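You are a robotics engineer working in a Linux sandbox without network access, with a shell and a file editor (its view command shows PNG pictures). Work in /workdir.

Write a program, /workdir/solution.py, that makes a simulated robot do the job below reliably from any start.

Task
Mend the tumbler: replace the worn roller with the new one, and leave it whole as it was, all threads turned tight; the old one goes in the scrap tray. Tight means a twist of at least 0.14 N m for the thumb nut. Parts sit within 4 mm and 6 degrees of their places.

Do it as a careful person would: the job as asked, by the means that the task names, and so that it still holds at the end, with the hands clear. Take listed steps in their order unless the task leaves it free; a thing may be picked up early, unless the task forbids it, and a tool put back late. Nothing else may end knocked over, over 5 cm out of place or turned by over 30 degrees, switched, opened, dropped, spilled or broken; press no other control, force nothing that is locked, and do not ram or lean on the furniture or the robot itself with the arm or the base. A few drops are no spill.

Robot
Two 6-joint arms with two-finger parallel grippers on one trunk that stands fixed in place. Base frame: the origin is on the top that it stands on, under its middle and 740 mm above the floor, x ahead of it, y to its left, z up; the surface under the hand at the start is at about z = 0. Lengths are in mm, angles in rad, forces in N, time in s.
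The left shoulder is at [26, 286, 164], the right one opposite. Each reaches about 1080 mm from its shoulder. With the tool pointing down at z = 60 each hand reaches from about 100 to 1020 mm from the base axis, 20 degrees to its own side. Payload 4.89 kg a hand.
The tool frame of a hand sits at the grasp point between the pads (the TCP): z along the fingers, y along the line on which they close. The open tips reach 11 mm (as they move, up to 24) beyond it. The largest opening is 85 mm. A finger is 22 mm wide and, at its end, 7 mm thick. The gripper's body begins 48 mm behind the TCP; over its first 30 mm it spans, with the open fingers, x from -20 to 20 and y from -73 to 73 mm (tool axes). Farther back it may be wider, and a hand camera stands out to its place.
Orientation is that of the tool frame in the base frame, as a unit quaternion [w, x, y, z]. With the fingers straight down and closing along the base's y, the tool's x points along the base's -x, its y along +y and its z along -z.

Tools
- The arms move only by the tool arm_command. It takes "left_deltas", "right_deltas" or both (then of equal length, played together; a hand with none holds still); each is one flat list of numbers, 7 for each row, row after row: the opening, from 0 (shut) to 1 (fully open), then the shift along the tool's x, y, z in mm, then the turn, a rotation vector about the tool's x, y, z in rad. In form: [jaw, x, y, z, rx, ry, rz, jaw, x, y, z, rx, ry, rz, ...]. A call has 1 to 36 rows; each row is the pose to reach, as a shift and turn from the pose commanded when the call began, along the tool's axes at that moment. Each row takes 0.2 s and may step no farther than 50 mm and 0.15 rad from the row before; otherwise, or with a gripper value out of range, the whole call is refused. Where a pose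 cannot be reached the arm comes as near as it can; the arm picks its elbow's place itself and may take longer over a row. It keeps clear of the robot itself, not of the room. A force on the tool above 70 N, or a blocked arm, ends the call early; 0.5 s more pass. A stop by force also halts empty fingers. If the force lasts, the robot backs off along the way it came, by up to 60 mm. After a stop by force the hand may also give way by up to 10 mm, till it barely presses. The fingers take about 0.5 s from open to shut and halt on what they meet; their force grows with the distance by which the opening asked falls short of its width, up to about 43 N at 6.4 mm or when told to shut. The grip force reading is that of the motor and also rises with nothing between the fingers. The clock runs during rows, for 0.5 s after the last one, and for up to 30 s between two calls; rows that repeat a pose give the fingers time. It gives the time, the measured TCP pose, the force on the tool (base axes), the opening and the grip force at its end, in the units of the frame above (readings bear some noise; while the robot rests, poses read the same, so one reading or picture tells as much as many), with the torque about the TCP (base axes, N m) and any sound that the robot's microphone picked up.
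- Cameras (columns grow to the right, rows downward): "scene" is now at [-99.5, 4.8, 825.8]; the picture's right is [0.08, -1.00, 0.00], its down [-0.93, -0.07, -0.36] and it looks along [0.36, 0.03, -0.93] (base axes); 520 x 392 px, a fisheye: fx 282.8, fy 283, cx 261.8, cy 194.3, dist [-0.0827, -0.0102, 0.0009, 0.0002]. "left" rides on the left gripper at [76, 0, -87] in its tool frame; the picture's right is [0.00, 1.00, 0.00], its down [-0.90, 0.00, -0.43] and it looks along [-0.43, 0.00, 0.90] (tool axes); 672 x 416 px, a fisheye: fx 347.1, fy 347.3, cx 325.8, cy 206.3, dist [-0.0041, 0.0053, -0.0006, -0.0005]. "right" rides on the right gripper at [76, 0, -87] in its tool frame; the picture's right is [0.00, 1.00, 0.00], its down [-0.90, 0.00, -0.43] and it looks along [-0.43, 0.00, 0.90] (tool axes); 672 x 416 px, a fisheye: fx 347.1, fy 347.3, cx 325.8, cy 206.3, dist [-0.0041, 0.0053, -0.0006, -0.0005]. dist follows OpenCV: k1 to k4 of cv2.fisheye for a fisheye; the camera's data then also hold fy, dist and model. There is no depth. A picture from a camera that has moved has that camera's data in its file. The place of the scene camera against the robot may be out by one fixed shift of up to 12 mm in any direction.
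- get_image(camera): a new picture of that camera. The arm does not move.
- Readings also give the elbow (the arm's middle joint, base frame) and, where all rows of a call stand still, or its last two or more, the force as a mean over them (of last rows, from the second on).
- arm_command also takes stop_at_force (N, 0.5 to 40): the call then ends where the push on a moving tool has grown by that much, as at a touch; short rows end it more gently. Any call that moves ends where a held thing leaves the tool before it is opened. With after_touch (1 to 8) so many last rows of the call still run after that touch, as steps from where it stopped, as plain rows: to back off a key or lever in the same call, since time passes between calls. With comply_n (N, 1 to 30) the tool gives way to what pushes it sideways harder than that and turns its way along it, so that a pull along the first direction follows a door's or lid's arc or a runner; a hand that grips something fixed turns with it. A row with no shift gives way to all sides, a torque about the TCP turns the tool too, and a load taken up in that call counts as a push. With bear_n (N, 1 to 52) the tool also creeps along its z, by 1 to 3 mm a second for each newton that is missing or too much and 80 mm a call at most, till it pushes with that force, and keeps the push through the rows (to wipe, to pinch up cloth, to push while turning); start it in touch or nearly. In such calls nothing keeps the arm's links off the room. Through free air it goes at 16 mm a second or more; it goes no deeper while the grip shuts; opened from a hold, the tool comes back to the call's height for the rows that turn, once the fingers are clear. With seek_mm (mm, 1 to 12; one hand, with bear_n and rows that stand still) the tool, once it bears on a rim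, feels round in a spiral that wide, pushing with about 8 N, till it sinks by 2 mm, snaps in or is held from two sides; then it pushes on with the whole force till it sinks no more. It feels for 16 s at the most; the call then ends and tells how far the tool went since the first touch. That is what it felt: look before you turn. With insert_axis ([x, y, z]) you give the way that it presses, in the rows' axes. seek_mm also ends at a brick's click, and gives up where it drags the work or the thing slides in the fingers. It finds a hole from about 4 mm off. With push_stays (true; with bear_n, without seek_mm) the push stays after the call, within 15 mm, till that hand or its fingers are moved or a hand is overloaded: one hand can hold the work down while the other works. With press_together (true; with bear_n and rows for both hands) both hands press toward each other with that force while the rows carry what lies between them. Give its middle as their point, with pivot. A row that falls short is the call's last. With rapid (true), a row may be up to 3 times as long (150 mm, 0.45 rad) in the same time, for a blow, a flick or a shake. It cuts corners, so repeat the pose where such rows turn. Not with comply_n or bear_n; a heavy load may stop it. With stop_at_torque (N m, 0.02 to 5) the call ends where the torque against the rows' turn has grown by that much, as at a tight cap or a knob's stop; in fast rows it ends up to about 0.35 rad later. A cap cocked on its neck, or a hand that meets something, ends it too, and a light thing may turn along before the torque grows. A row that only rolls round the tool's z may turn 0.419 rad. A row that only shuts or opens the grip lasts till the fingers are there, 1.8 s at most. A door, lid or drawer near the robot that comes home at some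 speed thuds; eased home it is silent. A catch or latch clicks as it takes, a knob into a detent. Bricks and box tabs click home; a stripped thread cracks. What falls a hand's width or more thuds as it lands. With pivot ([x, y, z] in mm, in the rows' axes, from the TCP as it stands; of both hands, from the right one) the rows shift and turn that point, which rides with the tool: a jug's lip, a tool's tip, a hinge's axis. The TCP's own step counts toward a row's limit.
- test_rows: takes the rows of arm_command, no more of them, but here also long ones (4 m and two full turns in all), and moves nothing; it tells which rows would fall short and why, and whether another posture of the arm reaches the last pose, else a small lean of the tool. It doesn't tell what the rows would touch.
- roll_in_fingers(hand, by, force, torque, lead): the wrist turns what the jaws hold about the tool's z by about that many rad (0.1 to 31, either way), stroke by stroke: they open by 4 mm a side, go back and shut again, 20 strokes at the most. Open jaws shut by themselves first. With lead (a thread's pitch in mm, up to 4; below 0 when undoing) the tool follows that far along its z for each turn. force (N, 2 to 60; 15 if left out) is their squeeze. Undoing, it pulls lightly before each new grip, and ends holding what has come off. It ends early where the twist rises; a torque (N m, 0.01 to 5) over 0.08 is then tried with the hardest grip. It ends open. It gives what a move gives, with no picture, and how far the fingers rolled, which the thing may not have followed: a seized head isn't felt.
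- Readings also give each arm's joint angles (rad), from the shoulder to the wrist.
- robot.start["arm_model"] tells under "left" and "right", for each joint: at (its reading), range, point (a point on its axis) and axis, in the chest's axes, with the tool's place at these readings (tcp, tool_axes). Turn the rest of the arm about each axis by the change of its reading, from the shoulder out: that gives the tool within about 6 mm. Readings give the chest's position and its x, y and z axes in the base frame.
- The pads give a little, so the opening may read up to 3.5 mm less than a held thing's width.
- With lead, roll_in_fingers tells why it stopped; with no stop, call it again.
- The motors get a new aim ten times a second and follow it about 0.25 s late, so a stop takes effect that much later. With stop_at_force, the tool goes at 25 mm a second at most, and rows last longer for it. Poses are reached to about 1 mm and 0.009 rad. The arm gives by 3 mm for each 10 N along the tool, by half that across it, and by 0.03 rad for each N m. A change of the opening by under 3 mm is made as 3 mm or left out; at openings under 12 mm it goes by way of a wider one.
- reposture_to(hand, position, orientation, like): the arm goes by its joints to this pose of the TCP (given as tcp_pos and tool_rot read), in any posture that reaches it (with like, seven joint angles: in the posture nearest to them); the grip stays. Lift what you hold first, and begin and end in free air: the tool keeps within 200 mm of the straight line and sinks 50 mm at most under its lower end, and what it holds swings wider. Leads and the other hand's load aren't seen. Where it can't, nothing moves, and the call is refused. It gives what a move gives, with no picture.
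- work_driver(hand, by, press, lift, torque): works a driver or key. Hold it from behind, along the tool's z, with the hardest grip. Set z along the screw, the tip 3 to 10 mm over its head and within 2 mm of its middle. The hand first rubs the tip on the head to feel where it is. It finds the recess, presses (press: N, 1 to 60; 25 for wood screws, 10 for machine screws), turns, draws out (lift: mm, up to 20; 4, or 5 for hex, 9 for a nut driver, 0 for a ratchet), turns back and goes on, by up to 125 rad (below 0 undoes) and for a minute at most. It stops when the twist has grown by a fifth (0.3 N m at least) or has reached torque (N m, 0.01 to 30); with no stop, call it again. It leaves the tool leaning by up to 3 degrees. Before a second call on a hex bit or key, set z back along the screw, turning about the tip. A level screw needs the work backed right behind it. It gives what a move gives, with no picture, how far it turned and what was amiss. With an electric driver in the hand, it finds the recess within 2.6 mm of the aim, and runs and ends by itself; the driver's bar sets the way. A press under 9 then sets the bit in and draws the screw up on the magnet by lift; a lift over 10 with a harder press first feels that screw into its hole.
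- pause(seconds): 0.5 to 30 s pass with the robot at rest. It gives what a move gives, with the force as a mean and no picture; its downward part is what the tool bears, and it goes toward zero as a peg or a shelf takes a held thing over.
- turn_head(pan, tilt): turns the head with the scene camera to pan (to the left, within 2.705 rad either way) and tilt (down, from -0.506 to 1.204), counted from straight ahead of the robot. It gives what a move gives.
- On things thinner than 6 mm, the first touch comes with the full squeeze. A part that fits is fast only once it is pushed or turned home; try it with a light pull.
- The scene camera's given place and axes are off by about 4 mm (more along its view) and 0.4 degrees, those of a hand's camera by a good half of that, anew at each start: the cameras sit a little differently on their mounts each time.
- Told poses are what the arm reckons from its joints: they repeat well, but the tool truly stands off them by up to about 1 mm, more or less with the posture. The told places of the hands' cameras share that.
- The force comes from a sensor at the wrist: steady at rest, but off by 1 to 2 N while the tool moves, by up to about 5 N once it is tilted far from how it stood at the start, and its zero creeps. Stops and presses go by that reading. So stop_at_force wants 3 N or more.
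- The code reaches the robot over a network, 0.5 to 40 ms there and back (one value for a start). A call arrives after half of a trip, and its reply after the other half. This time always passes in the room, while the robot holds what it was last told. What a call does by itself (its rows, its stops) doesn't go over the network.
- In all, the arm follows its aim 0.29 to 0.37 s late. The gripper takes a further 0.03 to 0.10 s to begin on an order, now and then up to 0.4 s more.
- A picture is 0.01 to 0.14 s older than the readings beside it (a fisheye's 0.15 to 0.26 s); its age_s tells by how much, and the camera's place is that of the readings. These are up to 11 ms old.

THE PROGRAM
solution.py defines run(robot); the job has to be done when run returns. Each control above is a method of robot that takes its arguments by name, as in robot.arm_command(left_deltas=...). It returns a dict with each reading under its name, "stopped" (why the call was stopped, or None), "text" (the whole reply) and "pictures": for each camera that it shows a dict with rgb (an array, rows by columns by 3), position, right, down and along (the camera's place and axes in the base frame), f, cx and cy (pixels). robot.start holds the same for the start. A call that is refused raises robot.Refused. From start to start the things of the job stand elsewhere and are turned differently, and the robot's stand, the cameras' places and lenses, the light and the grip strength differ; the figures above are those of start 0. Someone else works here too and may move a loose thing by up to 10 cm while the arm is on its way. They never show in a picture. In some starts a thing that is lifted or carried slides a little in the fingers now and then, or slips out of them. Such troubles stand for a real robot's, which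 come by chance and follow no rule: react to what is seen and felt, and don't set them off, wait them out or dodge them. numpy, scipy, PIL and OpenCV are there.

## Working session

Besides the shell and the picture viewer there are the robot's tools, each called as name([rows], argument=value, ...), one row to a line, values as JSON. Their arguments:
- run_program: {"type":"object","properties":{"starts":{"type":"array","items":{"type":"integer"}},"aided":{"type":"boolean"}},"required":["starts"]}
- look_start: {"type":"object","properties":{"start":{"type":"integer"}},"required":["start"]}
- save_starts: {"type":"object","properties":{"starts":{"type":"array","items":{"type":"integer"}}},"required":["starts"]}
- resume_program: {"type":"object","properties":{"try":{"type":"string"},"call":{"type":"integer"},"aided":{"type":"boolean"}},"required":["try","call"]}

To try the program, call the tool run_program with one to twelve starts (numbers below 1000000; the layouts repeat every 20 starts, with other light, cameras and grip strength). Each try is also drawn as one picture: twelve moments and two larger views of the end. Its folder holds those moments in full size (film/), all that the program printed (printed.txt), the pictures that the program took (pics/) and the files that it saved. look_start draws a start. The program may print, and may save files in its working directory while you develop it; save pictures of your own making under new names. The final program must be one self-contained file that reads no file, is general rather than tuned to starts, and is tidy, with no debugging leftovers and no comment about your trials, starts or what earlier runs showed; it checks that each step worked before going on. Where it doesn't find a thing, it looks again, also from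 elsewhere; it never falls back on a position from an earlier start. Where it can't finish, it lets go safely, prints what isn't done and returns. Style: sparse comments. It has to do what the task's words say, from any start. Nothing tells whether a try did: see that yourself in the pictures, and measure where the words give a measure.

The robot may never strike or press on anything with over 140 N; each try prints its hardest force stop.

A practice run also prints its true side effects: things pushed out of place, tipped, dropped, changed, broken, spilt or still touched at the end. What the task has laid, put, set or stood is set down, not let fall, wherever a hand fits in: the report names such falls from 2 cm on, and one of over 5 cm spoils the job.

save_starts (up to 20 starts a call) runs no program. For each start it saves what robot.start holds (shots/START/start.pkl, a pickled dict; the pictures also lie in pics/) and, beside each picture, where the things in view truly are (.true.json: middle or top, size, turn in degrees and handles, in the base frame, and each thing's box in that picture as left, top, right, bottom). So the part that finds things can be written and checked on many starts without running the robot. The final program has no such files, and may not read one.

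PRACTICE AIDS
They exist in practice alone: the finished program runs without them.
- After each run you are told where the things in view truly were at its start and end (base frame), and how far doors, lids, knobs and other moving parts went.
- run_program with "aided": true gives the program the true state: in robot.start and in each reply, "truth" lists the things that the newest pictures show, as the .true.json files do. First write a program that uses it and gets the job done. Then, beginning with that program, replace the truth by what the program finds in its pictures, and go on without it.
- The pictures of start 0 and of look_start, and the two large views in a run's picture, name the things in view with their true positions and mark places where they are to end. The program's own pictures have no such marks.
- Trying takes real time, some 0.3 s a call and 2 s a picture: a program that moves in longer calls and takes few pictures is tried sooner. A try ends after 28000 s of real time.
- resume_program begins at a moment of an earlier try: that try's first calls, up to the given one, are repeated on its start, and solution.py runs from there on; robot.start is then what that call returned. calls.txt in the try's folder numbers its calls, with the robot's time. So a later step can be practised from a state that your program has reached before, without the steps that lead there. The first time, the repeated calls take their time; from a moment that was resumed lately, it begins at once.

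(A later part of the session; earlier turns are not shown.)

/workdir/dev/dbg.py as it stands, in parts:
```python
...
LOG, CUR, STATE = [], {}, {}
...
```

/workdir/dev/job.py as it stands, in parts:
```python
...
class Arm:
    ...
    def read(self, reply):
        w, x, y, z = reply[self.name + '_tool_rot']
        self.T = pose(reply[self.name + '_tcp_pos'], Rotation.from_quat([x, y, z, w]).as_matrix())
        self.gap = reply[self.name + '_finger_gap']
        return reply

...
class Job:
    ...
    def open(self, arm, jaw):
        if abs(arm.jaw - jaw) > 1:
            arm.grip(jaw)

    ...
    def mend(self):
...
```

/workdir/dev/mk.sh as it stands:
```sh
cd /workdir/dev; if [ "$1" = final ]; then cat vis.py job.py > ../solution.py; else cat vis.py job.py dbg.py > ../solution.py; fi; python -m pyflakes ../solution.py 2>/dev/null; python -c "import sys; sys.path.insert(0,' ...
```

```bash
cd /workdir; cat dev/job.py
```

```text
# ---------------------------------------------------------------- arms

class Setback(Exception):
    """A step went wrong, but may be tried again."""


class GiveUp(Exception):
    pass


RISE, ROLL = np.eye(5)[2:4]


def stance(p, yaw, pitch=0.0):
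    """A hand pose with the fingers down; at yaw 0 the camera is on the robot's side."""
    return np.array([*p, yaw, pitch], float)


def tool_pose(hand):
    return pose(hand[:3], rot(hand[3] * UP) @ rot((np.pi + hand[4]) * Y))


class Arm:
    NEAREST = 252

    def __init__(self, robot, name):
        self.robot, self.name, self.side = robot, name, 1 if name == 'left' else -1
        self.base = np.array([60, 420 * self.side, 0])
        self.home = stance([420, 400 * self.side, 330], 0)
        self.mount, self.load = np.eye(4), None
        self.read(robot.start)
        self.jaw, self.aim = min(self.gap, 85), self.measured()

    def read(self, reply):
        w, x, y, z = reply[self.name + '_tool_rot']
        self.T = pose(reply[self.name + '_tcp_pos'], Rotation.from_quat([x, y, z, w]).as_matrix())
        self.gap = reply[self.name + '_finger_gap']
        return reply

    def heading(self, p):
        """The yaw at which the wrist is in the middle of its range."""
        d = p[:2] - self.base[:2]
        return bearing(d) + self.side * np.arcsin(min(1, 134 / np.hypot(*d)))

    def stance(self, p, yaw, pitch=0.0):
        middle = self.heading(p)
        return stance(p, middle + wrap(yaw - middle), pitch)

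    def measured(self):
        return self.stance(self.T[:3, 3], bearing(self.T[:3, 1]) - QUARTER, np.arcsin(self.T[2, 0]))

    def path(self, targets, step, turn=0.13):
        points = [self.aim]
        for target in targets:
            way = target - points[-1]
            n = int(max(np.linalg.norm(way[:3]) / step, np.linalg.norm(way[3:]) / turn)) + 1
            points += list(points[-1] + np.outer(np.arange(1, n + 1) / n, way))
        return points[1:]

    def rows(self, points, jaws):
        numbers = []
        for point, jaw in zip(points, jaws):
            step = np.linalg.inv(self.T) @ tool_pose(point)
            numbers += [jaw / 85, *step[:3, 3], *Rotation.from_matrix(step[:3, :3]).as_rotvec()]
        return {self.name + '_deltas': [float(v) for v in numbers]}

    def play(self, points, jaws=None, **options):
        """Go through the points; returns whether a force or torque ended the move."""
        jaws = jaws or [self.jaw] * len(points)
        for k in range(0, len(points), 36):
            rows = self.rows(points[k:k + 36], jaws[k:k + 36])
            reply = self.read(self.robot.arm_command(**rows, **options))
            self.aim, self.jaw = points[k:k + 36][-1], jaws[k:k + 36][-1]
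            short = 'out of reach' in reply['text']
            if reply['stopped'] or short or 'bear_n' in options:
                self.aim = self.measured()
            if self.load and ('left the tool' in str(reply['stopped']) or self.gap < self.load.kind.width - 6):
                self.load.attach(None)
                self.load = None
                raise Setback('it slipped out of the fingers')
            if short:
                raise Setback('the arm fell short')
            if reply['stopped']:
                return True
        return False

    def go(self, *targets, step=30, turn=0.13, **options):
        return self.play(self.path(targets, step, turn) + [targets[-1]] * 2, **options)

    def feel(self, target, step=5, force=5):
        return self.go(target, step=step, stop_at_force=force)

    def grip(self, jaw):
        self.read(self.robot.arm_command(**{self.name + '_deltas': [jaw / 85] + [0.0] * 6}))
        self.jaw = jaw

    def route(self, start, target, height):
        """Up, across and down, keeping off the shoulder."""
        a, b = (hand + max(0, height - hand[2]) * RISE for hand in (start, target))
        way = (b - a)[:2]
        middle = a + (b - a) * np.clip((self.base[:2] - a[:2]) @ way / (way @ way + 1e-9), 0, 1)
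        out = middle[:2] - self.base[:2]
        if np.linalg.norm(out) > self.NEAREST or min(np.linalg.norm(middle - a), np.linalg.norm(middle - b)) < 20:
            return [a, b, target]
        middle[:2] = self.base[:2] + unit(out) * (self.NEAREST + 10)
        return [a, middle, b, target]

    def reaches(self, targets):
        points = self.path(targets, 400, 1.5)
        return 'every row is in reach' in self.robot.test_rows(**self.rows(points, [self.jaw] * len(points)))['text']

    def hang(self):
        """How far the fingers or their load reach below the TCP."""
        return max(25, self.T[2, 3] - hull(self.load.solids())[:, 2].min()) if self.load else 25

    def look(self):
        picture = self.read(self.robot.get_image(camera=self.name))['pictures'][self.name]
        return View(picture, self.mount, placed(gripper_model(self.gap), self.T))

    def stroke(self, start, turn, back=True, **options):
        """Grip a nut, turn it along its 1 mm thread and, with `back`, let go and swing back."""
        n = int(abs(turn) / 0.39) + 1
        end = start + turn * ROLL + turn / (2 * np.pi) * RISE
        points, jaws = [start, start, *np.linspace(start, end, n + 1)[1:], end], [self.jaw] + [0] * (n + 2)
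        if back:
            points, jaws = points + list(np.linspace(end, end - turn * ROLL, n + 1)), jaws + [30] * (n + 1)
        return self.play(points, jaws, **options)


# ---------------------------------------------------------------- the job

TWIST = 0.22
THREAD = 6.9


class Job:
    def __init__(self, robot):
        self.robot, self.left, self.right = robot, Arm(robot, 'left'), Arm(robot, 'right')
        self.tumbler = Thing('tumbler', TUMBLER)
        self.tray, self.scrap = Thing('parts tray', PARTS_TRAY), Thing('scrap tray', SCRAP_TRAY)
        self.barrel = Thing('barrel', BARREL, pose([0, 0, 100.5]), (48, -50))
        self.nuts = [Thing('thumb nut', NUT, pose([x, 0, 97]), spot)
                     for x, spot in ((STUD_X, (45, 52)), (-STUD_X, (78, 18)))]
        self.keepers = [Thing('keeper', KEEPER, pose([x, 0, 83], rot(QUARTER * UP)), spot)
                        for x, spot in ((STUD_X, (-45, 52)), (-STUD_X, (-45, 14)))]
        self.worn = Thing('worn roller', WORN_ROLLER, pose([0, -ROLLER_Y, 70]), (0, 0))
        self.new = Thing('new roller', NEW_ROLLER, self.worn.seat, (0, 0))
        self.fixtures = [self.tumbler, self.tray, self.scrap]
        self.parts = [self.barrel, *self.nuts, *self.keepers, self.worn, self.new]
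        for part in self.parts[:-1]:
            part.parent, part.local = self.tumbler, part.seat
        self.failed = []

    @property
    def things(self):
        return [t for t in self.fixtures + self.parts if t.known]

    def standing(self, *but):
        """The solids of all that no hand holds."""
        return [s for t in self.things if t not in but and not isinstance(t.parent, Arm) for s in t.solids()]

    # Moving about

    def height(self, arm):
        solids = self.standing()
        return max(103, hull(solids)[:, 2].max() if solids else 0) + arm.hang() + 14

    def travel(self, arm, target):
        other = self.left if arm is self.right else self.right
        if target is not arm.home:
            self.park(other)
        if arm.go(*arm.route(arm.aim, target, self.height(arm)), step=35 if arm.load else 48, turn=0.3, rapid=True):
            raise Setback('the hand met something on its way')

    def park(self, arm):
        if np.linalg.norm(arm.aim - arm.home) > 1:
            self.travel(arm, arm.home)

    def reaches(self, arm, *targets):
        self.park(self.left if arm is self.right else self.right)
        stops = [arm.aim, *targets]
        return arm.reaches([hand for a, b in zip(stops, targets) for hand in arm.route(a, b, self.height(arm))])

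    # Finding things

    def floors(self, p):
        """The heights of what a thing may lie on at this place."""
        for fixture, heights in ((self.tumbler, [DECK_Z, 80]), (self.tray, [TRAY_FLOOR]), (self.scrap, [TRAY_FLOOR])):
            if fixture.known and clearance(fixture.solids()[:1], (p * LEVEL + 3 * UP)[None]) < 0:
                return heights
        return [0]

    def candidates(self, view, thing, centre, radius):
        model = thing.kind.model + [s for t in self.parts if t.parent is thing for s in placed(t.kind.model, t.local)]
        yaws, eye = np.arange(0, thing.kind.turn, np.pi / 30), view.T[:3, 3]
        if thing in self.fixtures:
            return list(islice(search(view, model, centre, radius, yaws), 2))
        hiding, found = self.standing(thing) + view.blockers, []
        ring = np.array([rot(a * UP) @ X for a in np.arange(0, 6.2, 0.26)])[None] * [[[45]], [[60]]]
        for level in (2, DECK_Z, 80):
            if level > 2 and np.linalg.norm((self.tumbler.p - centre) * LEVEL) > radius + 100:
                continue
            area = (centre, radius) if level == 2 else (self.tumbler.p, 105)
            for rest, tilt in thing.kind.rests:
                lying, count = pose((level + rest) * UP, tilt), 0
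                for T in islice(search(view, placed(model, lying), *area, yaws), 12):
                    T = T @ lying
                    p, floors = T[:3, 3], self.floors(T[:3, 3])
                    hidden = cast(hiding, eye, unit(p - eye)[None]).min() < np.linalg.norm(p - eye) - rest - 8
                    twin = any(np.linalg.norm(t.p - p) < 12 for t in self.things if t is not thing and t.kind is thing.kind)
                    on_mat = sample(view.likeness('mat'), view.project(p * LEVEL + ring)).mean() > 0.2
                    if min(abs(level - f) for f in floors) < 3 and (floors[0] or on_mat) and not hidden and not twin:
                        found.append(T)
                        count += 1
                        if count == 2:
                            break
        return found

    def measure(self, view, thing, T):
        """Fit a loose thing, starting from a guess; returns its support and pose."""
        thing.T = T
        if thing in self.fixtures:
            thing.T = pose(T[:3, 3] * LEVEL, rot(thing.yaw * UP))
            return fit([view], {thing: slack(8, 8, 0.5, 0.03, 0.03, 5)}, self.things, 8)[0], thing.T
        support, = fit([view], {thing: slack(5, 5, 3, 6, 6, 8)}, self.things, 5)
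        if thing not in (self.new, self.worn):
            eye, T = view.T[:3, 3], thing.T
            for rest, tilt in thing.kind.rests:
                lean, drop = T[:3, :3] @ tilt.T @ UP, T[2, 3] - rest - self.floors(thing.p)[0]
                if lean[2] > 0.985 and abs(drop) < 4:
                    ray = thing.p - eye
                    thing.T = pose(thing.p - ray * drop / ray[2], rot(np.cross(lean, UP)) @ T[:3, :3])
                    support, = fit([view], {thing: slack(2, 2, 0.1, 0.1, 0.1, 3)}, self.things, 2)
                    break
        return support, thing.T

    def sight(self, view, thing, centre=None, radius=130):
        """Measure a thing where it was last seen or else wherever it has got to; returns whether it is seen."""
        if thing.parent is self.tumbler:
            return self.sight(view, self.tumbler, centre, radius) and self.measure_seated(view, thing)
        before = thing.local
        tries = [self.measure(view, thing, before)] if thing.known else []
        if not tries or tries[0][0] < thing.kind.sure:
            thing.local = before
            guesses = self.candidates(view, thing, thing.p if centre is None else centre, radius)
            if thing.kind.turn > np.pi:
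                guesses += [T @ pose(R=rot(np.pi * UP)) for T in guesses]
            tries += [(support - 0.03, T) for support, T in (self.measure(view, thing, T) for T in guesses)]
        support, T = max(tries, key=lambda t: t[0], default=(0, None))
        if support < 0.66 * thing.kind.sure:
            thing.local = before
            return False
        if thing.kind.turn == np.pi and T[:3, 0] @ (X if before is None else before[:3, 0]) < 0:
            T = T @ pose(R=rot(np.pi * UP))
        thing.T = T
        return True

    def measure_seated(self, view, part):
        before = part.local
        give = {'barrel': slack(5, 0.5, 1, 0.2, 0.5, 0.5), 'thumb nut': slack(0.3, 0.3, 4, 1, 1, 1),
                'keeper': slack(0.4, 0.4, 2, 0.5, 1, 3)}.get(part.name, slack(2, 0.3, 1, 0.1, 0.5, 0.3))
        if fit([view], {part: give}, self.things, 4)[0] > 0.55 * part.kind.sure:
            return True
        part.local = before
        return False

    def find(self, arm, thing):
        """Look for a thing from where the hand is, then from higher up and from all over the table."""
        if thing.known and self.sight(arm.look(), thing):
            return
        if thing.parent is self.tumbler and self.sight(arm.look(), self.tumbler):
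            thing.attach(None)
        last = thing.p * LEVEL if thing.known else 250 * X
        spots = sorted(grid([170, 330], [-200, 0, 200], [0]).reshape(-1, 3), key=lambda p: np.linalg.norm(p - last))
        views = [(last, 200, turn) for turn in (0, 2, -2)] + [(p, 250, turn) for turn in (0, 2) for p in spots]
        for spot, height, turn in views:
            looker = arm if arm.load or spot[1] * arm.side > -120 or not self.calibrated else self.other(arm)
            hand = stance(spot + height * UP, looker.heading(spot) + turn)
            if self.reaches(looker, hand):
                self.travel(looker, hand)
                if self.sight(looker.look(), thing, spot, 230):
                    return
        raise GiveUp(f'the {thing.name} is nowhere to be seen')

    def other(self, arm):
        return self.left if arm is self.right else self.right

    def survey(self):
        self.calibrated = False
        for arm in (self.left, self.right):
            arm.go(arm.aim + max(0, 330 - arm.aim[2]) * RISE, arm.home, step=45)
        self.robot.turn_head(pan=0, tilt=1.2)
        view = View(self.robot.get_image(camera='scene')['pictures']['scene'])
        for thing in self.fixtures + [self.new]:
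            thing.local = next(iter(self.candidates(view, thing, 260 * X, 380)), None)
        for arm in (self.left, self.right):
            self.calibrate(arm)
        self.calibrated = True

    def calibrate(self, arm):
        """Find how the hand's camera really sits, from views of the tumbler with the wrist turned."""
        for _ in range(3):
            spot = self.tumbler.p * LEVEL if self.tumbler.known else 250 * X
            self.travel(arm, stance(spot + 240 * UP, arm.heading(spot) - 2))
            views = [arm.look()]
            if not self.sight(views[0], self.tumbler, spot):
                self.find(arm, self.tumbler)
                continue
            if arm is self.left:
                turned = [self.tumbler.T @ pose(R=rot(a * UP)) for a in (0, np.pi)]
                self.tumbler.T = max((self.measure(views[0], self.tumbler, T) for T in turned), key=lambda t: t[0])[1]
            spot = self.tumbler.p * LEVEL
            for yaw in arm.heading(spot) + np.array([-2, 0, 2]):
                self.travel(arm, stance(spot + 168 * UP + 15 * rot(yaw * UP) @ X, yaw))
                views.append(arm.look())
            self.tumbler.T = pose(spot, rot(self.tumbler.yaw * UP))
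            fit(views, {self.tumbler: slack(10, 10, 0.1, 0.03, 0.03, 5)}, self.things, 9, calibrate=True)
            gives = {self.tumbler: slack(2, 2, 0.1, 0.03, 0.03, 1), self.barrel: slack(5, 0.5, 1, 0.3, 0.3, 0.5),
                     self.worn: slack(2, 0.3, 0.3, 0.05, 0.05, 0.2),
                     **{keeper: slack(0.5, 0.5, 0.3, 0.1, 0.1, 2) for keeper in self.keepers}}
            if fit(views, gives, self.things, 3, calibrate=True)[0] > 0.42:
                arm.mount = views[0].mount
                return
        raise GiveUp(f'the views of the {arm.name} camera do not agree')

    # Taking things

    def sweep(self, arm, p):
        """Half of the widest turn that the wrist can make over a stud."""
        for half in (2.88, 2.2, 1.5, 0.8):
            ends = [stance(p, arm.heading(p) + s * half) for s in (-1, 1)]
            if arm.reaches(arm.route(arm.aim, ends[0], self.height(arm)) + ends[1:]):
                return half
        raise Setback('the wrist cannot turn over the stud')

    def grasp(self, arm, part, shift, turn):
        return arm.stance(apply(part.T, shift * X) + part.kind.depth * UP, part.yaw + turn)

    def choose(self, part):
        """The arm and grasp that best clear all else and reach both the part and its seat."""
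        roller = part in (self.new, self.worn)
        turns = np.arange(0, 2 * np.pi, np.pi / 6 if part.kind is NUT else np.pi)
        hand, solids = hull(gripper_model(part.kind.opening)), self.standing(part)
        for arm in (self.left, self.right)[::1 if roller else -1]:
            options = []
            for shift in (3, -12, 18) if roller else (0,):
                for turn in turns:
                    grasp = self.grasp(arm, part, shift, turn)
                    room = clearance(solids, apply(tool_pose(grasp + 5 * RISE), hand))
                    tried = sum(np.linalg.norm((grasp - old) * [1, 1, 0, 20, 0]) < 8 for old in self.failed)
                    cost = max(0, 3 - room) + 0.3 * abs(wrap(grasp[3])) + 0.1 * abs(shift) + 10 * tried
                    options.append((cost, shift, turn))
            for _, shift, turn in sorted(options):
                stops = [self.grasp(arm, part, shift, turn)]
                if part.kind is not NUT and part.parent is not self.tumbler and part is not self.worn:
                    seat = self.tumbler.T @ part.seat
                    stops.append(arm.stance(seat[:3, 3] + part.kind.depth * UP, bearing(seat[:3, 0]) + turn))
                if all(abs(s[3] - arm.heading(s)) < 2.95 for s in stops) and self.reaches(arm, *stops):
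                    return arm, shift, turn
        raise GiveUp(f'no hand reaches the {part.name}')

    def take(self, part):
        if not part.known:
            self.find(self.left, part)
        for _ in range(5):
            arm, shift, turn = self.choose(part)
            planned = self.grasp(arm, part, shift, turn)
            self.open(arm, part.kind.opening)
            self.travel(arm, planned + max(45, 90 - planned[2]) * RISE)
            self.find(arm, part)
            grasp = self.grasp(arm, part, shift, turn)
            if np.linalg.norm((grasp - planned) * [1, 1, 1, 40, 0]) < 12 and np.allclose(arm.aim[:2], planned[:2]):
                break
        else:
            raise Setback('it does not keep still')
        screwed = part.kind is NUT and part.parent is self.tumbler
        if screwed:
            half = self.sweep(arm, grasp[:3])
            grasp[3] = arm.heading(grasp) - half
        arm.go(grasp + (arm.aim[2] - grasp[2]) * RISE, turn=0.3, rapid=True)
        self.close_on(arm, part, grasp, shift)
        if screwed:
            self.unscrew(arm, part, 2 * half)
        self.hold(arm, part)
        if arm.feel(arm.aim + (part.kind.entry + 5) * RISE, step=3, force=12):
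            raise Setback('it is caught')
        return arm

    def open(self, arm, jaw):
        if abs(arm.jaw - jaw) > 1:
            arm.grip(jaw)

    def close_on(self, arm, part, grasp, shift=0):
        """Lower the open fingers around a part, make sure that it is still there, and shut them."""
        self.failed.append(grasp)
        if arm.feel(grasp + 4 * RISE):
            raise Setback('the fingers met something')
        if arm.feel(grasp, step=1.5, force=4):
            arm.go(arm.aim + RISE)
        seen = part.p
        if part.parent is None:
            if not self.sight(arm.look(), part) or np.linalg.norm(part.p - seen) > 4:
                self.failed.pop()
                raise Setback('it has moved')
            arm.go(arm.aim + np.r_[(apply(part.T, shift * X) - arm.aim[:3]) * LEVEL, 0, 0])
        arm.grip(0)
        if abs(arm.gap - part.kind.width) > 4:
            raise Setback('the fingers did not close on it')
        self.failed.pop()

    def hold(self, arm, part):
        """Note how the part lies in the shut fingers."""
        if part.kind is NUT:
            part.T = pose(part.p, rot((arm.aim[3] - part.yaw) * UP) @ part.T[:3, :3])
        part.attach(arm)
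        arm.load = part
        x = unit(part.local[:3, 0] * [1, 0, 1])
        y = Y * np.sign(part.local[1, 1])
        part.local = pose(part.local[:3, 3] * [1, 0, 1], np.c_[x, y, np.cross(x, y)])

    def unscrew(self, arm, nut, turn):
        for stroke in range(1, int(14 * 2 * np.pi / turn)):
            start, turns = arm.aim, stroke * turn / (2 * np.pi)
            nearly = nut.local[2, 3] + turn / (2 * np.pi) > 97 + THREAD - 0.8
            if arm.stroke(start, turn, back=not nearly):
                raise Setback('the nut does not turn')
            nut.local = pose(min(turn / (2 * np.pi), 97 + THREAD - nut.local[2, 3]) * UP) @ nut.local
            if nearly:
                end = arm.aim
                if abs(arm.gap - NUT.width) > 4:
                    raise Setback('the nut is not between the fingers')
                if not arm.feel(end + 3 * RISE, step=0.8, force=4):
                    nut.T = pose(arm.T[:3, 3] - NUT.depth * UP)
                    return
                arm.go(end)
                arm.grip(30)
                arm.go(end - turn * ROLL, turn=0.3, rapid=True)
        raise Setback('the nut does not come off')

    # Putting things

    def hand_for(self, arm, part, goal):
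        """The hand pose that brings the held part to a pose."""
        T = goal @ np.linalg.inv(part.local)
        yaw, pitch = bearing(T[:3, 1]) - QUARTER, np.arcsin(T[2, 0])
        hand = stance(np.zeros(3), yaw, pitch if abs(pitch) > 0.045 else 0)
        return arm.stance(goal[:3, 3] - apply(tool_pose(hand), part.local[:3, 3]), *hand[3:])

    def check_hold(self, view, part):
        """Follow a part that has slid in the fingers."""
        if part is not self.barrel and part is not self.worn:
            before = part.local
            if fit([view], {part: slack(1, 0.2, 3, 0.3, 4, 0.4)}, self.things, 6)[0] < 0.55 * part.kind.sure:
                part.local = before

    def release(self, arm, part, parent):
        part.attach(parent)
        arm.load = None
        arm.grip(part.kind.opening)
        arm.go(arm.aim + max(45, 90 - arm.aim[2]) * RISE, step=15)

    def free_spot(self, arm, part, tray):
        """A pose in a tray, near the part's own spot, with room for the fingers."""
        yaw = tray.yaw + np.pi * round(wrap(part.yaw - arm.aim[3]) / np.pi)
        if abs(wrap(tray.yaw - arm.heading(tray.p))) > 2.2:
            yaw += np.pi
        lying = pose(R=rot(yaw * UP))
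        lying[2, 3] = TRAY_FLOOR - hull(part.kind.model)[:, 2].min()
        hand = tool_pose(self.hand_for(arm, part, lying))
        points = hull(placed(part.kind.model, lying) + placed(gripper_model(part.kind.opening)[2:], hand))
        x, y, _ = tray.kind.model[0].half - 15
        offsets = grid(np.arange(-x, x, 5), np.arange(-y, y, 4), [0]).reshape(-1, 3)
        spots = apply(tray.T, offsets) * LEVEL
        room = clearance(self.standing(tray) + tray.solids()[1:], spots[:, None] + points[::3])
        cost = np.linalg.norm(offsets[:, :2] - part.spot, axis=1) + 25 * np.maximum(0, 2 - room)
        cost += 25 * np.maximum(0, arm.NEAREST - np.linalg.norm(spots - arm.base, axis=1))
        for hand in self.failed:
            cost += 100 * (np.linalg.norm(spots[:, :2] - hand[:2], axis=1) < 30)
        return pose(spots[cost.argmin()]) @ lying

    def lay(self, arm, part, tray):
        for _ in range(5):
            if not tray.known:
                self.find(arm, tray)
            planned = self.hand_for(arm, part, self.free_spot(arm, part, tray))
            self.travel(arm, planned + (self.height(arm) - planned[2]) * RISE)
            self.find(arm, tray)
            hand = self.hand_for(arm, part, self.free_spot(arm, part, tray))
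            if np.linalg.norm(hand[:2] - arm.aim[:2]) > 25:
                continue
            self.travel(arm, hand + 50 * RISE)
            if not arm.feel(hand + 10 * RISE):
                arm.feel(hand - 6 * RISE, step=1.2, force=3.5)
                self.release(arm, part, None)
                return
            self.failed.append(hand)
        raise Setback('there is no room for it')

    def seat(self, arm, part):
        lift = THREAD if part.kind is NUT else 0

        def hand():
            goal = self.tumbler.T @ pose(lift * UP) @ part.seat
            if part.kind is NUT:
                goal = pose(goal[:3, 3], rot(arm.heading(goal[:3, 3]) * UP))
            return self.hand_for(arm, part, goal)

        for _ in range(4):
            planned = hand()
            self.travel(arm, planned + (self.height(arm) - planned[2]) * RISE)
            view = arm.look()
            if not self.sight(view, self.tumbler):
                self.find(arm, self.tumbler)
                continue
            self.check_hold(view, part)
            goal = hand()
            if np.linalg.norm(goal[:2] - planned[:2]) > 8:
                continue
            arm.go(goal + (arm.aim[2] - goal[2]) * RISE)
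            if arm.feel(goal + (part.kind.entry + 4) * RISE):
                continue
            arm.feel(goal - 4 * RISE, step=1.2, force=4)
            if arm.aim[2] > goal[2] + 1.2:
                arm.play([arm.aim] * 3, bear_n=8, seek_mm=3)
            if arm.aim[2] < goal[2] + 1.2:
                self.release(arm, part, self.tumbler)
                part.local = pose(lift * UP) @ part.seat
                return
            arm.feel(goal + (part.kind.entry + 5) * RISE, step=3, force=15)
        raise Setback('it does not go home')

    def seated(self, arm, part, lift=0):
        if not self.sight(arm.look(), part):
            return False
        off = np.linalg.inv(part.seat) @ part.local
        askew = np.arccos(min(1, abs(off[2, 2] if part.kind is NUT else off[0, 0])))
        return np.linalg.norm(off[:3, 3] - lift * UP) < 2.5 and askew < 0.07

    def tighten(self, nut):
        arm = self.right
        self.open(arm, NUT.opening)
        self.travel(arm, arm.stance(nut.p + 65 * UP, arm.heading(nut.p)))
        self.find(arm, self.tumbler)
        grasp = stance(apply(self.tumbler.T, nut.seat[:3, 3] * LEVEL) + (nut.p[2] + NUT.depth) * UP, 0)
        half = self.sweep(arm, grasp[:3])
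        grasp[3] = arm.heading(grasp) + half
        arm.go(grasp + (arm.aim[2] - grasp[2]) * RISE, turn=0.3, rapid=True)
        self.close_on(arm, nut, grasp)
        free = min(nut.local[2, 3] - 97, THREAD) - 1.2
        for _ in range(int(free * np.pi / half)):
            if arm.stroke(arm.aim, -2 * half, stop_at_torque=0.2):
                break
        arm.grip(NUT.opening)
        arm.go(arm.stance(arm.aim[:3], arm.heading(arm.aim)), turn=0.3, rapid=True)
        for _ in range(2):
            reply = arm.read(self.robot.roll_in_fingers(hand=arm.name, by=20, force=40, torque=TWIST, lead=1.0))
            arm.aim, arm.jaw = arm.measured(), min(arm.gap, 85)
            tight = 'rose to the torque' in reply['text']
            if tight:
                break
        arm.go(arm.aim + 45 * RISE, step=15)
        nut.local = nut.seat
        if not (self.seated(arm, nut) and tight):
            raise Setback('it is not down and tight')

    # The steps

    def remove(self, part):
        arm, tray = self.take(part), self.scrap if part is self.worn else self.tray
        self.lay(arm, part, tray)
        self.find(arm, part)
        if clearance(tray.solids()[:1], (part.p * LEVEL + 3 * UP)[None]) > 0 and part is self.worn:
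            raise Setback('it is not in the scrap tray')

    def install(self, part):
        arm = self.take(part)
        self.seat(arm, part)
        if not self.seated(arm, part, THREAD if part.kind is NUT else 0):
            raise Setback('it does not sit right')
        if part.kind is NUT:
            self.tighten(part)

    def let_go(self):
        """Empty the hands and draw them up."""
        for arm in (self.left, self.right):
            part = arm.load
            if part and arm.feel(arm.aim + max(0, self.height(arm) - arm.aim[2]) * RISE, force=15):
                self.release(arm, part, self.tumbler)
            elif part:
                self.lay(arm, part, self.scrap if part is self.worn else self.tray)
            elif arm.aim[2] < self.height(arm):
                self.open(arm, min(85, max(arm.jaw, arm.gap + 10)))
                arm.go(arm.aim + (self.height(arm) - arm.aim[2]) * RISE, step=15)

    def persist(self, step, part):
        self.failed, trouble = [], None
        for _ in range(8):
            try:
                if trouble:
                    self.let_go()
                return step(part)
            except Setback as setback:
                trouble = setback
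                print(f'{part.name}: {trouble}; trying again')
        raise GiveUp(f'{part.name}: {trouble}')

    def mend(self):
        steps = [(self.remove, part) for part in (self.barrel, *self.nuts, *self.keepers, self.worn)]
        steps += [(self.install, part) for part in (self.new, *self.keepers, *self.nuts, self.barrel)]
        try:
            self.survey()
            while steps:
                self.persist(*steps[0])
                steps.pop(0)
            print('The tumbler is mended.')
        except (GiveUp, Setback, self.robot.Refused) as trouble:
            print(f'Stopped: {trouble}. Not done:', ', '.join(f'{step.__name__} {part.name}' for step, part in steps))
            self.let_go()
        for arm in (self.left, self.right):
            self.park(arm)


def run(robot):
    Job(robot).mend()
```

```bash
cd /workdir; cat dev/dbg.py; cat dev/v1.py; cat dev/mont.py
```

```text
# ======== development hooks
import sys, pickle, time, traceback
np.set_printoptions(suppress=True, linewidth=250, precision=1)
LOG, CUR, STATE = [], {}, {}
def _hook(cls, name, before=None, after=None):
    f = getattr(cls, name)
    def g(self, *a, **k):
        if before: before(self, *a, **k)
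        r = f(self, *a, **k)
        if after: after(r, self, *a, **k)
        return r
    g.__name__ = name
    setattr(cls, name, g)
_TN = {'tumbler': 'rock tumbler base', 'barrel': 'tumbler barrel', 'keeper': 'bearing keeper', 'parts tray': 'steel parts tray'}
def _err(t):
    c = [x for x in CUR.get('truth') or [] if x['name'] == _TN.get(t.name, t.name) and 'centre' in x]
    if not c or not t.known: return ''
    p = apply(t.T, [5, 0, 51] if t.name == 'tumbler' else [5, 0, 0] if 'roller' in t.name else [0, 0, 0])
    x = min(c, key=lambda x: np.linalg.norm(x['centre'] - p))
    dy = np.degrees(wrap(t.yaw - np.radians(x['yaw'] + 90 * (t.name in ('keeper', 'parts tray'))), t.kind.turn))
    return 'err %s %.0f tilt %s' % (p - x['centre'], 0 if t.kind is NUT else dy, x.get('tilt'))
def _read(r, self, reply):
    CUR['t'] = reply['t']
    lines = [l[:150] for l in reply['text'].split('\n') if l and not l.startswith(('left_', 'right_', 'chest', 'head', 't:', 'stopped', 'truth', 'Picture', 'picture')) and 'joints allow' not in l]
    CUR['reply'] = reply
    if reply.get('stopped') or (lines and not reply.get('pictures')):
        print('   %.0f %s %s f %s gap %.1f | %s %s' % (reply['t'], self.name[0], self.T[:3, 3], np.array(reply[self.name + '_ft_force']), self.gap, (reply['stopped'] or '')[:75].replace('stopped in ', '').replace('the force on the tool changed', 'F'), lines or ''))
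_hook(Arm, 'read', after=_read)
def _look(view, self):
    r = CUR['reply']; CUR['truth'] = r.get('truth'); job = STATE['job']
    LOG.append(dict(r['pictures'][self.name], hand=self.name, p=self.T[:3, 3], R=self.T[:3, :3], gap=self.gap, truth=r.get('truth'), mount=self.mount, tag=CUR.get('tag'), t=r['t'],
                    world=[(t.local, getattr(t.parent, 'name', None)) for t in job.fixtures + job.parts]))
_hook(Arm, 'look', after=_look)
_fit = fit
def fit(views, slacks, *a, **k):
    r = _fit(views, slacks, *a, **k); CUR.setdefault('q', []).append(round(float(r[0]), 2)); return r
def _q():
    q = CUR.pop('q', []); return q if len(q) < 9 else q[:4] + ['..', len(q), max(q)]
def _sight(r, self, view, thing, *a, **k):
    print('  %.0f #%d sight %s %s q %s %s %s' % (CUR['t'], len(LOG) - 1, thing.name, r, _q(), (thing.local[:3, 3] if thing.known else ''), _err(thing)))
_hook(Job, 'sight', after=_sight)
_hook(Job, 'check_hold', after=lambda r, s, v, t: print('  hold', t.name, _q(), t.local[:3, 3], 'pitch %.1f' % np.degrees(np.arcsin(t.local[2, 0])), _err(t)))
_hook(Job, 'hold', after=lambda r, s, a, t: print('  took', t.name, a.name, 'yaw %.2f' % a.aim[3], t.local[:3, 3], 'gap', a.gap))
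_hook(Job, 'calibrate', after=lambda r, s, a: print('calibrated', a.name, _q(), a.mount[:3, 3], _err(s.tumbler)))
_hook(Job, 'persist', before=lambda s, step, part: (CUR.update(tag=step.__name__ + ' ' + part.name), print('%.0f == %s' % (CUR['t'], CUR['tag']))))
_hook(Job, 'release', before=lambda s, a, t, parent: print('  release', t.name, 'at', (np.linalg.inv(parent.T) @ t.T)[:3, 3] if parent else t.p))
def _play(self, points, jaws=None, **o):
    if o.get('stop_at_force') == 4 and self.load: CUR['goal'] = points[-1] + 4 * RISE
def _played(r, self, points, jaws=None, **o):
    if 'goal' in CUR and self.load and (o.get('stop_at_force') == 4 or 'seek_mm' in o): print('  touch', 'seek' if 'seek_mm' in o else '', (self.measured() - CUR['goal']) * [1, 1, 1, 57, 57])
_hook(Arm, 'play', before=_play, after=_played)
def run(robot):
    out = sys.stdout; sys.stdout = open('out.txt', 'w', buffering=1)
    try:
        CUR['t'] = 0; STATE['job'] = job = Job(robot); job.mend()
    except Exception:
        traceback.print_exc(file=sys.stdout); print('CRASH', file=out)
    finally:
        pickle.dump(LOG, open('log.pkl', 'wb'))
        sys.stdout = out
        print(*[l[:110] for l in open('out.txt').read().split('\n') if 'trying again' in l or l.startswith(('Stopped', 'The tumbler'))][:10], sep='\n')
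import pickle,sys
from mont import mont
L=pickle.load(open(sys.argv[1]+'/log.pkl','rb'))
print([(i,l['tag']) for i,l in enumerate(L)])
idx=[int(a) for a in sys.argv[2].split(',')]
mont([L[i]['rgb'] for i in idx],3,float(sys.argv[3]) if len(sys.argv)>3 else .8,'/tmp/m.png')
import sys, numpy as np
from PIL import Image
def mont(files, cols, scale=1.0, out='/tmp/m.png', crop=None, rot=False):
    ims=[Image.open(f).convert('RGB') if isinstance(f,str) else Image.fromarray(f) for f in files]
    if crop: ims=[i.crop(crop) for i in ims]
    if rot: ims=[i.rotate(180) for i in ims]
    ims=[i.resize((int(i.width*scale),int(i.height*scale)),Image.LANCZOS) for i in ims]
    w=max(i.width for i in ims);h=max(i.height for i in ims)
    rows=(len(ims)+cols-1)//cols
    M=Image.new('RGB',(w*cols,h*rows))
    for k,i in enumerate(ims): M.paste(i,((k%cols)*w,(k//cols)*h))
    M.save(out)
if __name__=='__main__':
    mont(sys.argv[4:],int(sys.argv[1]),float(sys.argv[2]),sys.argv[3])
```

run_program(starts=[0,1,7], aided=true)

```text
start 0: the program ran to its end; ended at 15 s after 6 calls; force stops 0; side effects: none; picture: runs/010_start0/film.png
truly, at the start (base frame, mm): rock tumbler base middle [397.0, -76.0, 51.0], turned -136.0 degrees; black idle roller middle [416.0, -89.0, 70.0], turned -136.0 degrees; new roller middle [219.0, 15.0, 12.0], turned -86.0 degrees; bearing keeper middle [445.0, -29.0, 83.0], turned -135.0 degrees; bearing keeper middle [357.0, -116.0, 83.0], turned -136.0 degrees; tumbler barrel middle [401.0, -73.0, 101.0], turned -136.0 degrees; thumb nut middle [445.0, -29.0, 97.0], turned -136.0 degrees; thumb nut middle [357.0, -116.0, 97.0], turned -136.0 degrees; worn roller middle [382.0, -60.0, 70.0], turned -136.0 degrees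; scrap tray top [401.0, 165.0, 4.0], turned -90.0 degrees; leaflet middle [620.0, -50.0, 133.0], turned -90.0 degrees; purple amethyst sprig middle [488.0, -490.0, 36.0], turned -90.0 degrees; orange carnelian sprig middle [427.0, -490.0, 36.0], turned -90.0 degrees; scrap tray middle [401.0, 165.0, 14.0], turned -90.0 degrees; red garnet sprig middle [488.0, -550.0, 36.0], turned -90.0 degrees; orange carnelian sprig middle [366.0, -490.0, 36.0], turned -90.0 degrees
truly, at the end (base frame, mm): rock tumbler base middle [397.0, -76.0, 51.0], turned -136.0 degrees; black idle roller middle [416.0, -89.0, 70.0], turned -136.0 degrees; new roller middle [219.0, 15.0, 12.0], turned -86.0 degrees; bearing keeper middle [445.0, -29.0, 83.0], turned -135.0 degrees; bearing keeper middle [357.0, -116.0, 83.0], turned -136.0 degrees; tumbler barrel middle [401.0, -73.0, 101.0], turned -136.0 degrees; thumb nut middle [445.0, -29.0, 97.0], turned -136.0 degrees; thumb nut middle [357.0, -116.0, 97.0], turned -136.0 degrees; worn roller middle [382.0, -60.0, 70.0], turned -136.0 degrees; scrap tray top [401.0, 165.0, 4.0], turned -90.0 degrees; leaflet middle [620.0, -50.0, 133.0], turned -90.0 degrees; orange carnelian sprig middle [427.0, -490.0, 36.0], turned -90.0 degrees; orange carnelian sprig middle [366.0, -490.0, 36.0], turned -90.0 degrees; purple amethyst sprig middle [488.0, -490.0, 36.0], turned -90.0 degrees; green aventurine sprig middle [305.0, -490.0, 36.0], turned -90.0 degrees; green aventurine sprig middle [427.0, -550.0, 36.0], turned -90.0 degrees
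CRASH

start 1: the program ran to its end; ended at 16 s after 6 calls; force stops 0; side effects: none; picture: runs/010_start1/film.png
truly, at the start (base frame, mm): rock tumbler base middle [338.0, -60.0, 51.0], turned -88.0 degrees; black idle roller middle [360.0, -54.0, 70.0], turned -88.0 degrees; new roller middle [162.0, 110.0, 17.0], turned 139.0 degrees; bearing keeper middle [336.0, 8.0, 83.0], turned -88.0 degrees; bearing keeper middle [340.0, -117.0, 83.0], turned -88.0 degrees; tumbler barrel middle [338.0, -55.0, 101.0], turned -88.0 degrees; thumb nut middle [336.0, 7.0, 97.0], turned -88.0 degrees; thumb nut middle [340.0, -117.0, 97.0], turned -88.0 degrees; worn roller middle [316.0, -60.0, 70.0], turned -88.0 degrees; scrap tray top [401.0, 165.0, 4.0], turned -90.0 degrees; leaflet middle [616.0, -9.0, 133.0], turned -91.0 degrees; scrap tray middle [401.0, 165.0, 14.0], turned -90.0 degrees; purple amethyst sprig middle [488.0, -490.0, 36.0], turned -90.0 degrees; steel parts tray middle [351.0, -295.0, 7.0], turned -90.0 degrees; orange carnelian sprig middle [427.0, -490.0, 36.0], turned -90.0 degrees; red garnet sprig middle [488.0, -550.0, 36.0], turned -90.0 degrees
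truly, at the end (base frame, mm): rock tumbler base middle [338.0, -60.0, 51.0], turned -88.0 degrees; black idle roller middle [360.0, -54.0, 70.0], turned -88.0 degrees; new roller middle [162.0, 110.0, 17.0], turned 139.0 degrees; bearing keeper middle [336.0, 8.0, 83.0], turned -88.0 degrees; bearing keeper middle [340.0, -117.0, 83.0], turned -88.0 degrees; tumbler barrel middle [338.0, -55.0, 101.0], turned -88.0 degrees; thumb nut middle [336.0, 7.0, 97.0], turned -88.0 degrees; thumb nut middle [340.0, -117.0, 97.0], turned -88.0 degrees; worn roller middle [316.0, -60.0, 70.0], turned -88.0 degrees; scrap tray top [401.0, 165.0, 4.0], turned -90.0 degrees; orange carnelian sprig middle [427.0, -490.0, 36.0], turned -90.0 degrees; orange carnelian sprig middle [366.0, -490.0, 36.0], turned -90.0 degrees; purple amethyst sprig middle [488.0, -490.0, 36.0], turned -90.0 degrees; roller cradle middle [205.0, 85.0, 13.0], turned -112.0 degrees; leaflet middle [616.0, -9.0, 133.0], turned -91.0 degrees; green aventurine sprig middle [305.0, -490.0, 36.0], turned -90.0 degrees
CRASH

start 7: the program ran to its end; ended at 16 s after 6 calls; force stops 0; side effects: none; picture: runs/010_start7/film.png
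truly, at the start (base frame, mm): rock tumbler base middle [238.0, -20.0, 51.0], turned -53.0 degrees; black idle roller middle [253.0, -3.0, 70.0], turned -53.0 degrees; new roller middle [267.0, 244.0, 12.0], turned 90.0 degrees; bearing keeper middle [198.0, 34.0, 83.0], turned -53.0 degrees; bearing keeper middle [272.0, -66.0, 83.0], turned -53.0 degrees; tumbler barrel middle [235.0, -16.0, 101.0], turned -53.0 degrees; thumb nut middle [198.0, 34.0, 97.0], turned -53.0 degrees; thumb nut middle [272.0, -66.0, 97.0], turned -53.0 degrees; worn roller middle [220.0, -33.0, 70.0], turned -53.0 degrees; scrap tray top [401.0, 165.0, 4.0], turned -90.0 degrees; leaflet middle [615.0, -107.0, 133.0], turned -88.0 degrees; scrap tray middle [401.0, 165.0, 14.0], turned -90.0 degrees; roller cradle middle [309.0, 197.0, 13.0], turned -88.0 degrees; steel parts tray middle [351.0, -295.0, 7.0], turned -90.0 degrees
truly, at the end (base frame, mm): rock tumbler base middle [238.0, -20.0, 51.0], turned -53.0 degrees; black idle roller middle [253.0, -3.0, 70.0], turned -53.0 degrees; new roller middle [267.0, 244.0, 12.0], turned 90.0 degrees; bearing keeper middle [198.0, 34.0, 83.0], turned -53.0 degrees; bearing keeper middle [272.0, -66.0, 83.0], turned -53.0 degrees; tumbler barrel middle [235.0, -16.0, 101.0], turned -53.0 degrees; thumb nut middle [198.0, 34.0, 97.0], turned -53.0 degrees; thumb nut middle [272.0, -66.0, 97.0], turned -53.0 degrees; worn roller middle [220.0, -33.0, 70.0], turned -53.0 degrees; scrap tray top [401.0, 165.0, 4.0], turned -90.0 degrees; orange carnelian sprig middle [427.0, -490.0, 36.0], turned -90.0 degrees; orange carnelian sprig middle [366.0, -490.0, 36.0], turned -90.0 degrees; purple amethyst sprig middle [488.0, -490.0, 36.0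], turned -90.0 degrees; green aventurine sprig middle [305.0, -490.0, 36.0], turned -90.0 degrees; green aventurine sprig middle [427.0, -550.0, 36.0], turned -90.0 degrees; yellow citrine sprig middle [366.0, -550.0, 36.0], turned -90.0 degrees
CRASH
```

```bash
cd /workdir; cat runs/010_start0/out.txt; tail -3 runs/010_start1/out.txt
```

```text
Traceback (most recent call last):
  File "solution.py", line 1111, in run
    CUR['t'] = 0; STATE['job'] = job = Job(robot); job.mend()
                                                   ~~~~~~~~^^
  File "solution.py", line 1041, in mend
    self.survey()
    ~~~~~~~~~~~^^
  File "solution.py", line 727, in survey
    self.calibrate(arm)
    ~~~~~~~~~~~~~~^^^^^
  File "solution.py", line 1065, in g
    r = f(self, *a, **k)
  File "solution.py", line 735, in calibrate
    views = [arm.look()]
             ~~~~~~~~^^
  File "solution.py", line 1065, in g
    r = f(self, *a, **k)
  File "solution.py", line 547, in look
    picture = self.read(self.robot.get_image(camera=self.name))['pictures'][self.name]
              ~~~~~~~~~^^^^^^^^^^^^^^^^^^^^^^^^^^^^^^^^^^^^^^^^
  File "solution.py", line 1065, in g
    r = f(self, *a, **k)
  File "solution.py", line 465, in read
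    w, x, y, z = reply[self.name + '_tool_rot']
                 ~~~~~^^^^^^^^^^^^^^^^^^^^^^^^^
KeyError: 'left_tool_rot'
    w, x, y, z = reply[self.name + '_tool_rot']
                 ~~~~~^^^^^^^^^^^^^^^^^^^^^^^^^
KeyError: 'left_tool_rot'
```

```bash
cd /workdir/dev; python - <<'E'
import re
s=open('job.py').read()
s=s.replace("picture = self.read(self.robot.get_image(camera=self.name))['pictures'][self.name]","picture = self.robot.get_image(camera=self.name)['pictures'][self.name]")
open('job.py','w').write(s)
s=open('dbg.py').read()
s=s.replace("r = CUR['reply']; CUR['truth']","r = CUR['img']; CUR['truth']").replace("t=r['t'],","t=CUR['t'],")
s=s.replace("        CUR['t'] = 0; STATE['job'] = job = Job(robot); job.mend()","""        class Spy:
            def __getattr__(self, n): return getattr(robot, n)
            def get_image(self, **k):
                CUR['img'] = r = robot.get_image(**k); return r
        CUR['t'] = 0; STATE['job'] = job = Job(Spy()); job.mend()""")
open('dbg.py','w').write(s)
E
sh mk.sh; cat ../runs/010_start0/calls.txt | cut -c1-200
```

```text
1121 ../solution.py
1 2.7 s arm_command
2 4.6 s arm_command
3 5.6 s turn_head
4 5.6 s get_image
5 15.4 s arm_command
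6 15.4 s get_image
```

run_program(starts=[1], aided=true)

```text
start 1: the program ran to its end; ended at 306 s after 140 calls; force stops 0; side effects: tumbler nut1 is still touched; picture: runs/011_start1/film.png
truly, at the start (base frame, mm): rock tumbler base middle [338.0, -60.0, 51.0], turned -88.0 degrees; black idle roller middle [360.0, -54.0, 70.0], turned -88.0 degrees; new roller middle [162.0, 110.0, 17.0], turned 139.0 degrees; bearing keeper middle [336.0, 8.0, 83.0], turned -88.0 degrees; bearing keeper middle [340.0, -117.0, 83.0], turned -88.0 degrees; tumbler barrel middle [338.0, -55.0, 101.0], turned -88.0 degrees; thumb nut middle [336.0, 7.0, 97.0], turned -88.0 degrees; thumb nut middle [340.0, -117.0, 97.0], turned -88.0 degrees; worn roller middle [316.0, -60.0, 70.0], turned -88.0 degrees; scrap tray top [401.0, 165.0, 4.0], turned -90.0 degrees; leaflet middle [616.0, -9.0, 133.0], turned -91.0 degrees; scrap tray middle [401.0, 165.0, 14.0], turned -90.0 degrees; purple amethyst sprig middle [488.0, -490.0, 36.0], turned -90.0 degrees; steel parts tray middle [351.0, -295.0, 7.0], turned -90.0 degrees; orange carnelian sprig middle [427.0, -490.0, 36.0], turned -90.0 degrees; red garnet sprig middle [488.0, -550.0, 36.0], turned -90.0 degrees
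truly, at the end (base frame, mm): rock tumbler base middle [338.0, -59.0, 51.0], turned -88.0 degrees; black idle roller middle [359.0, -54.0, 70.0], turned -88.0 degrees; new roller middle [162.0, 110.0, 17.0], turned 139.0 degrees; bearing keeper middle [336.0, 8.0, 83.0], turned -88.0 degrees; bearing keeper middle [340.0, -117.0, 83.0], turned -88.0 degrees; tumbler barrel middle [400.0, -345.0, 32.0], turned -179.0 degrees; thumb nut middle [334.0, -13.0, 61.0], turned -53.0 degrees; thumb nut middle [433.0, -268.0, 123.0], turned -50.0 degrees; worn roller middle [316.0, -60.0, 70.0], turned -88.0 degrees; scrap tray top [401.0, 165.0, 4.0], turned -90.0 degrees; steel parts tray middle [351.0, -295.0, 7.0], turned -90.0 degrees; orange carnelian sprig middle [427.0, -490.0, 36.0], turned -90.0 degrees; purple amethyst sprig middle [488.0, -490.0, 36.0], turned -90.0 degrees; orange carnelian sprig middle [366.0, -490.0, 36.0], turned -90.0 degrees; green aventurine sprig middle [305.0, -490.0, 36.0], turned -90.0 degrees; green aventurine sprig middle [427.0, -550.0, 36.0], turned -90.0 degrees
CRASH
thumb nut: it slipped out of the fingers; trying again
thumb nut: the fingers met something; trying again
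thumb nut: the fingers met something; trying again
thumb nut: the arm fell short; trying again
thumb nut: the arm fell short; trying again
thumb nut: the arm fell short; trying again
thumb nut: the arm fell short; trying again
thumb nut: the arm fell short; trying again
Stopped: thumb nut: the arm fell short. Not done: remove thumb nut, remove keeper, remove keeper, remove worn
```

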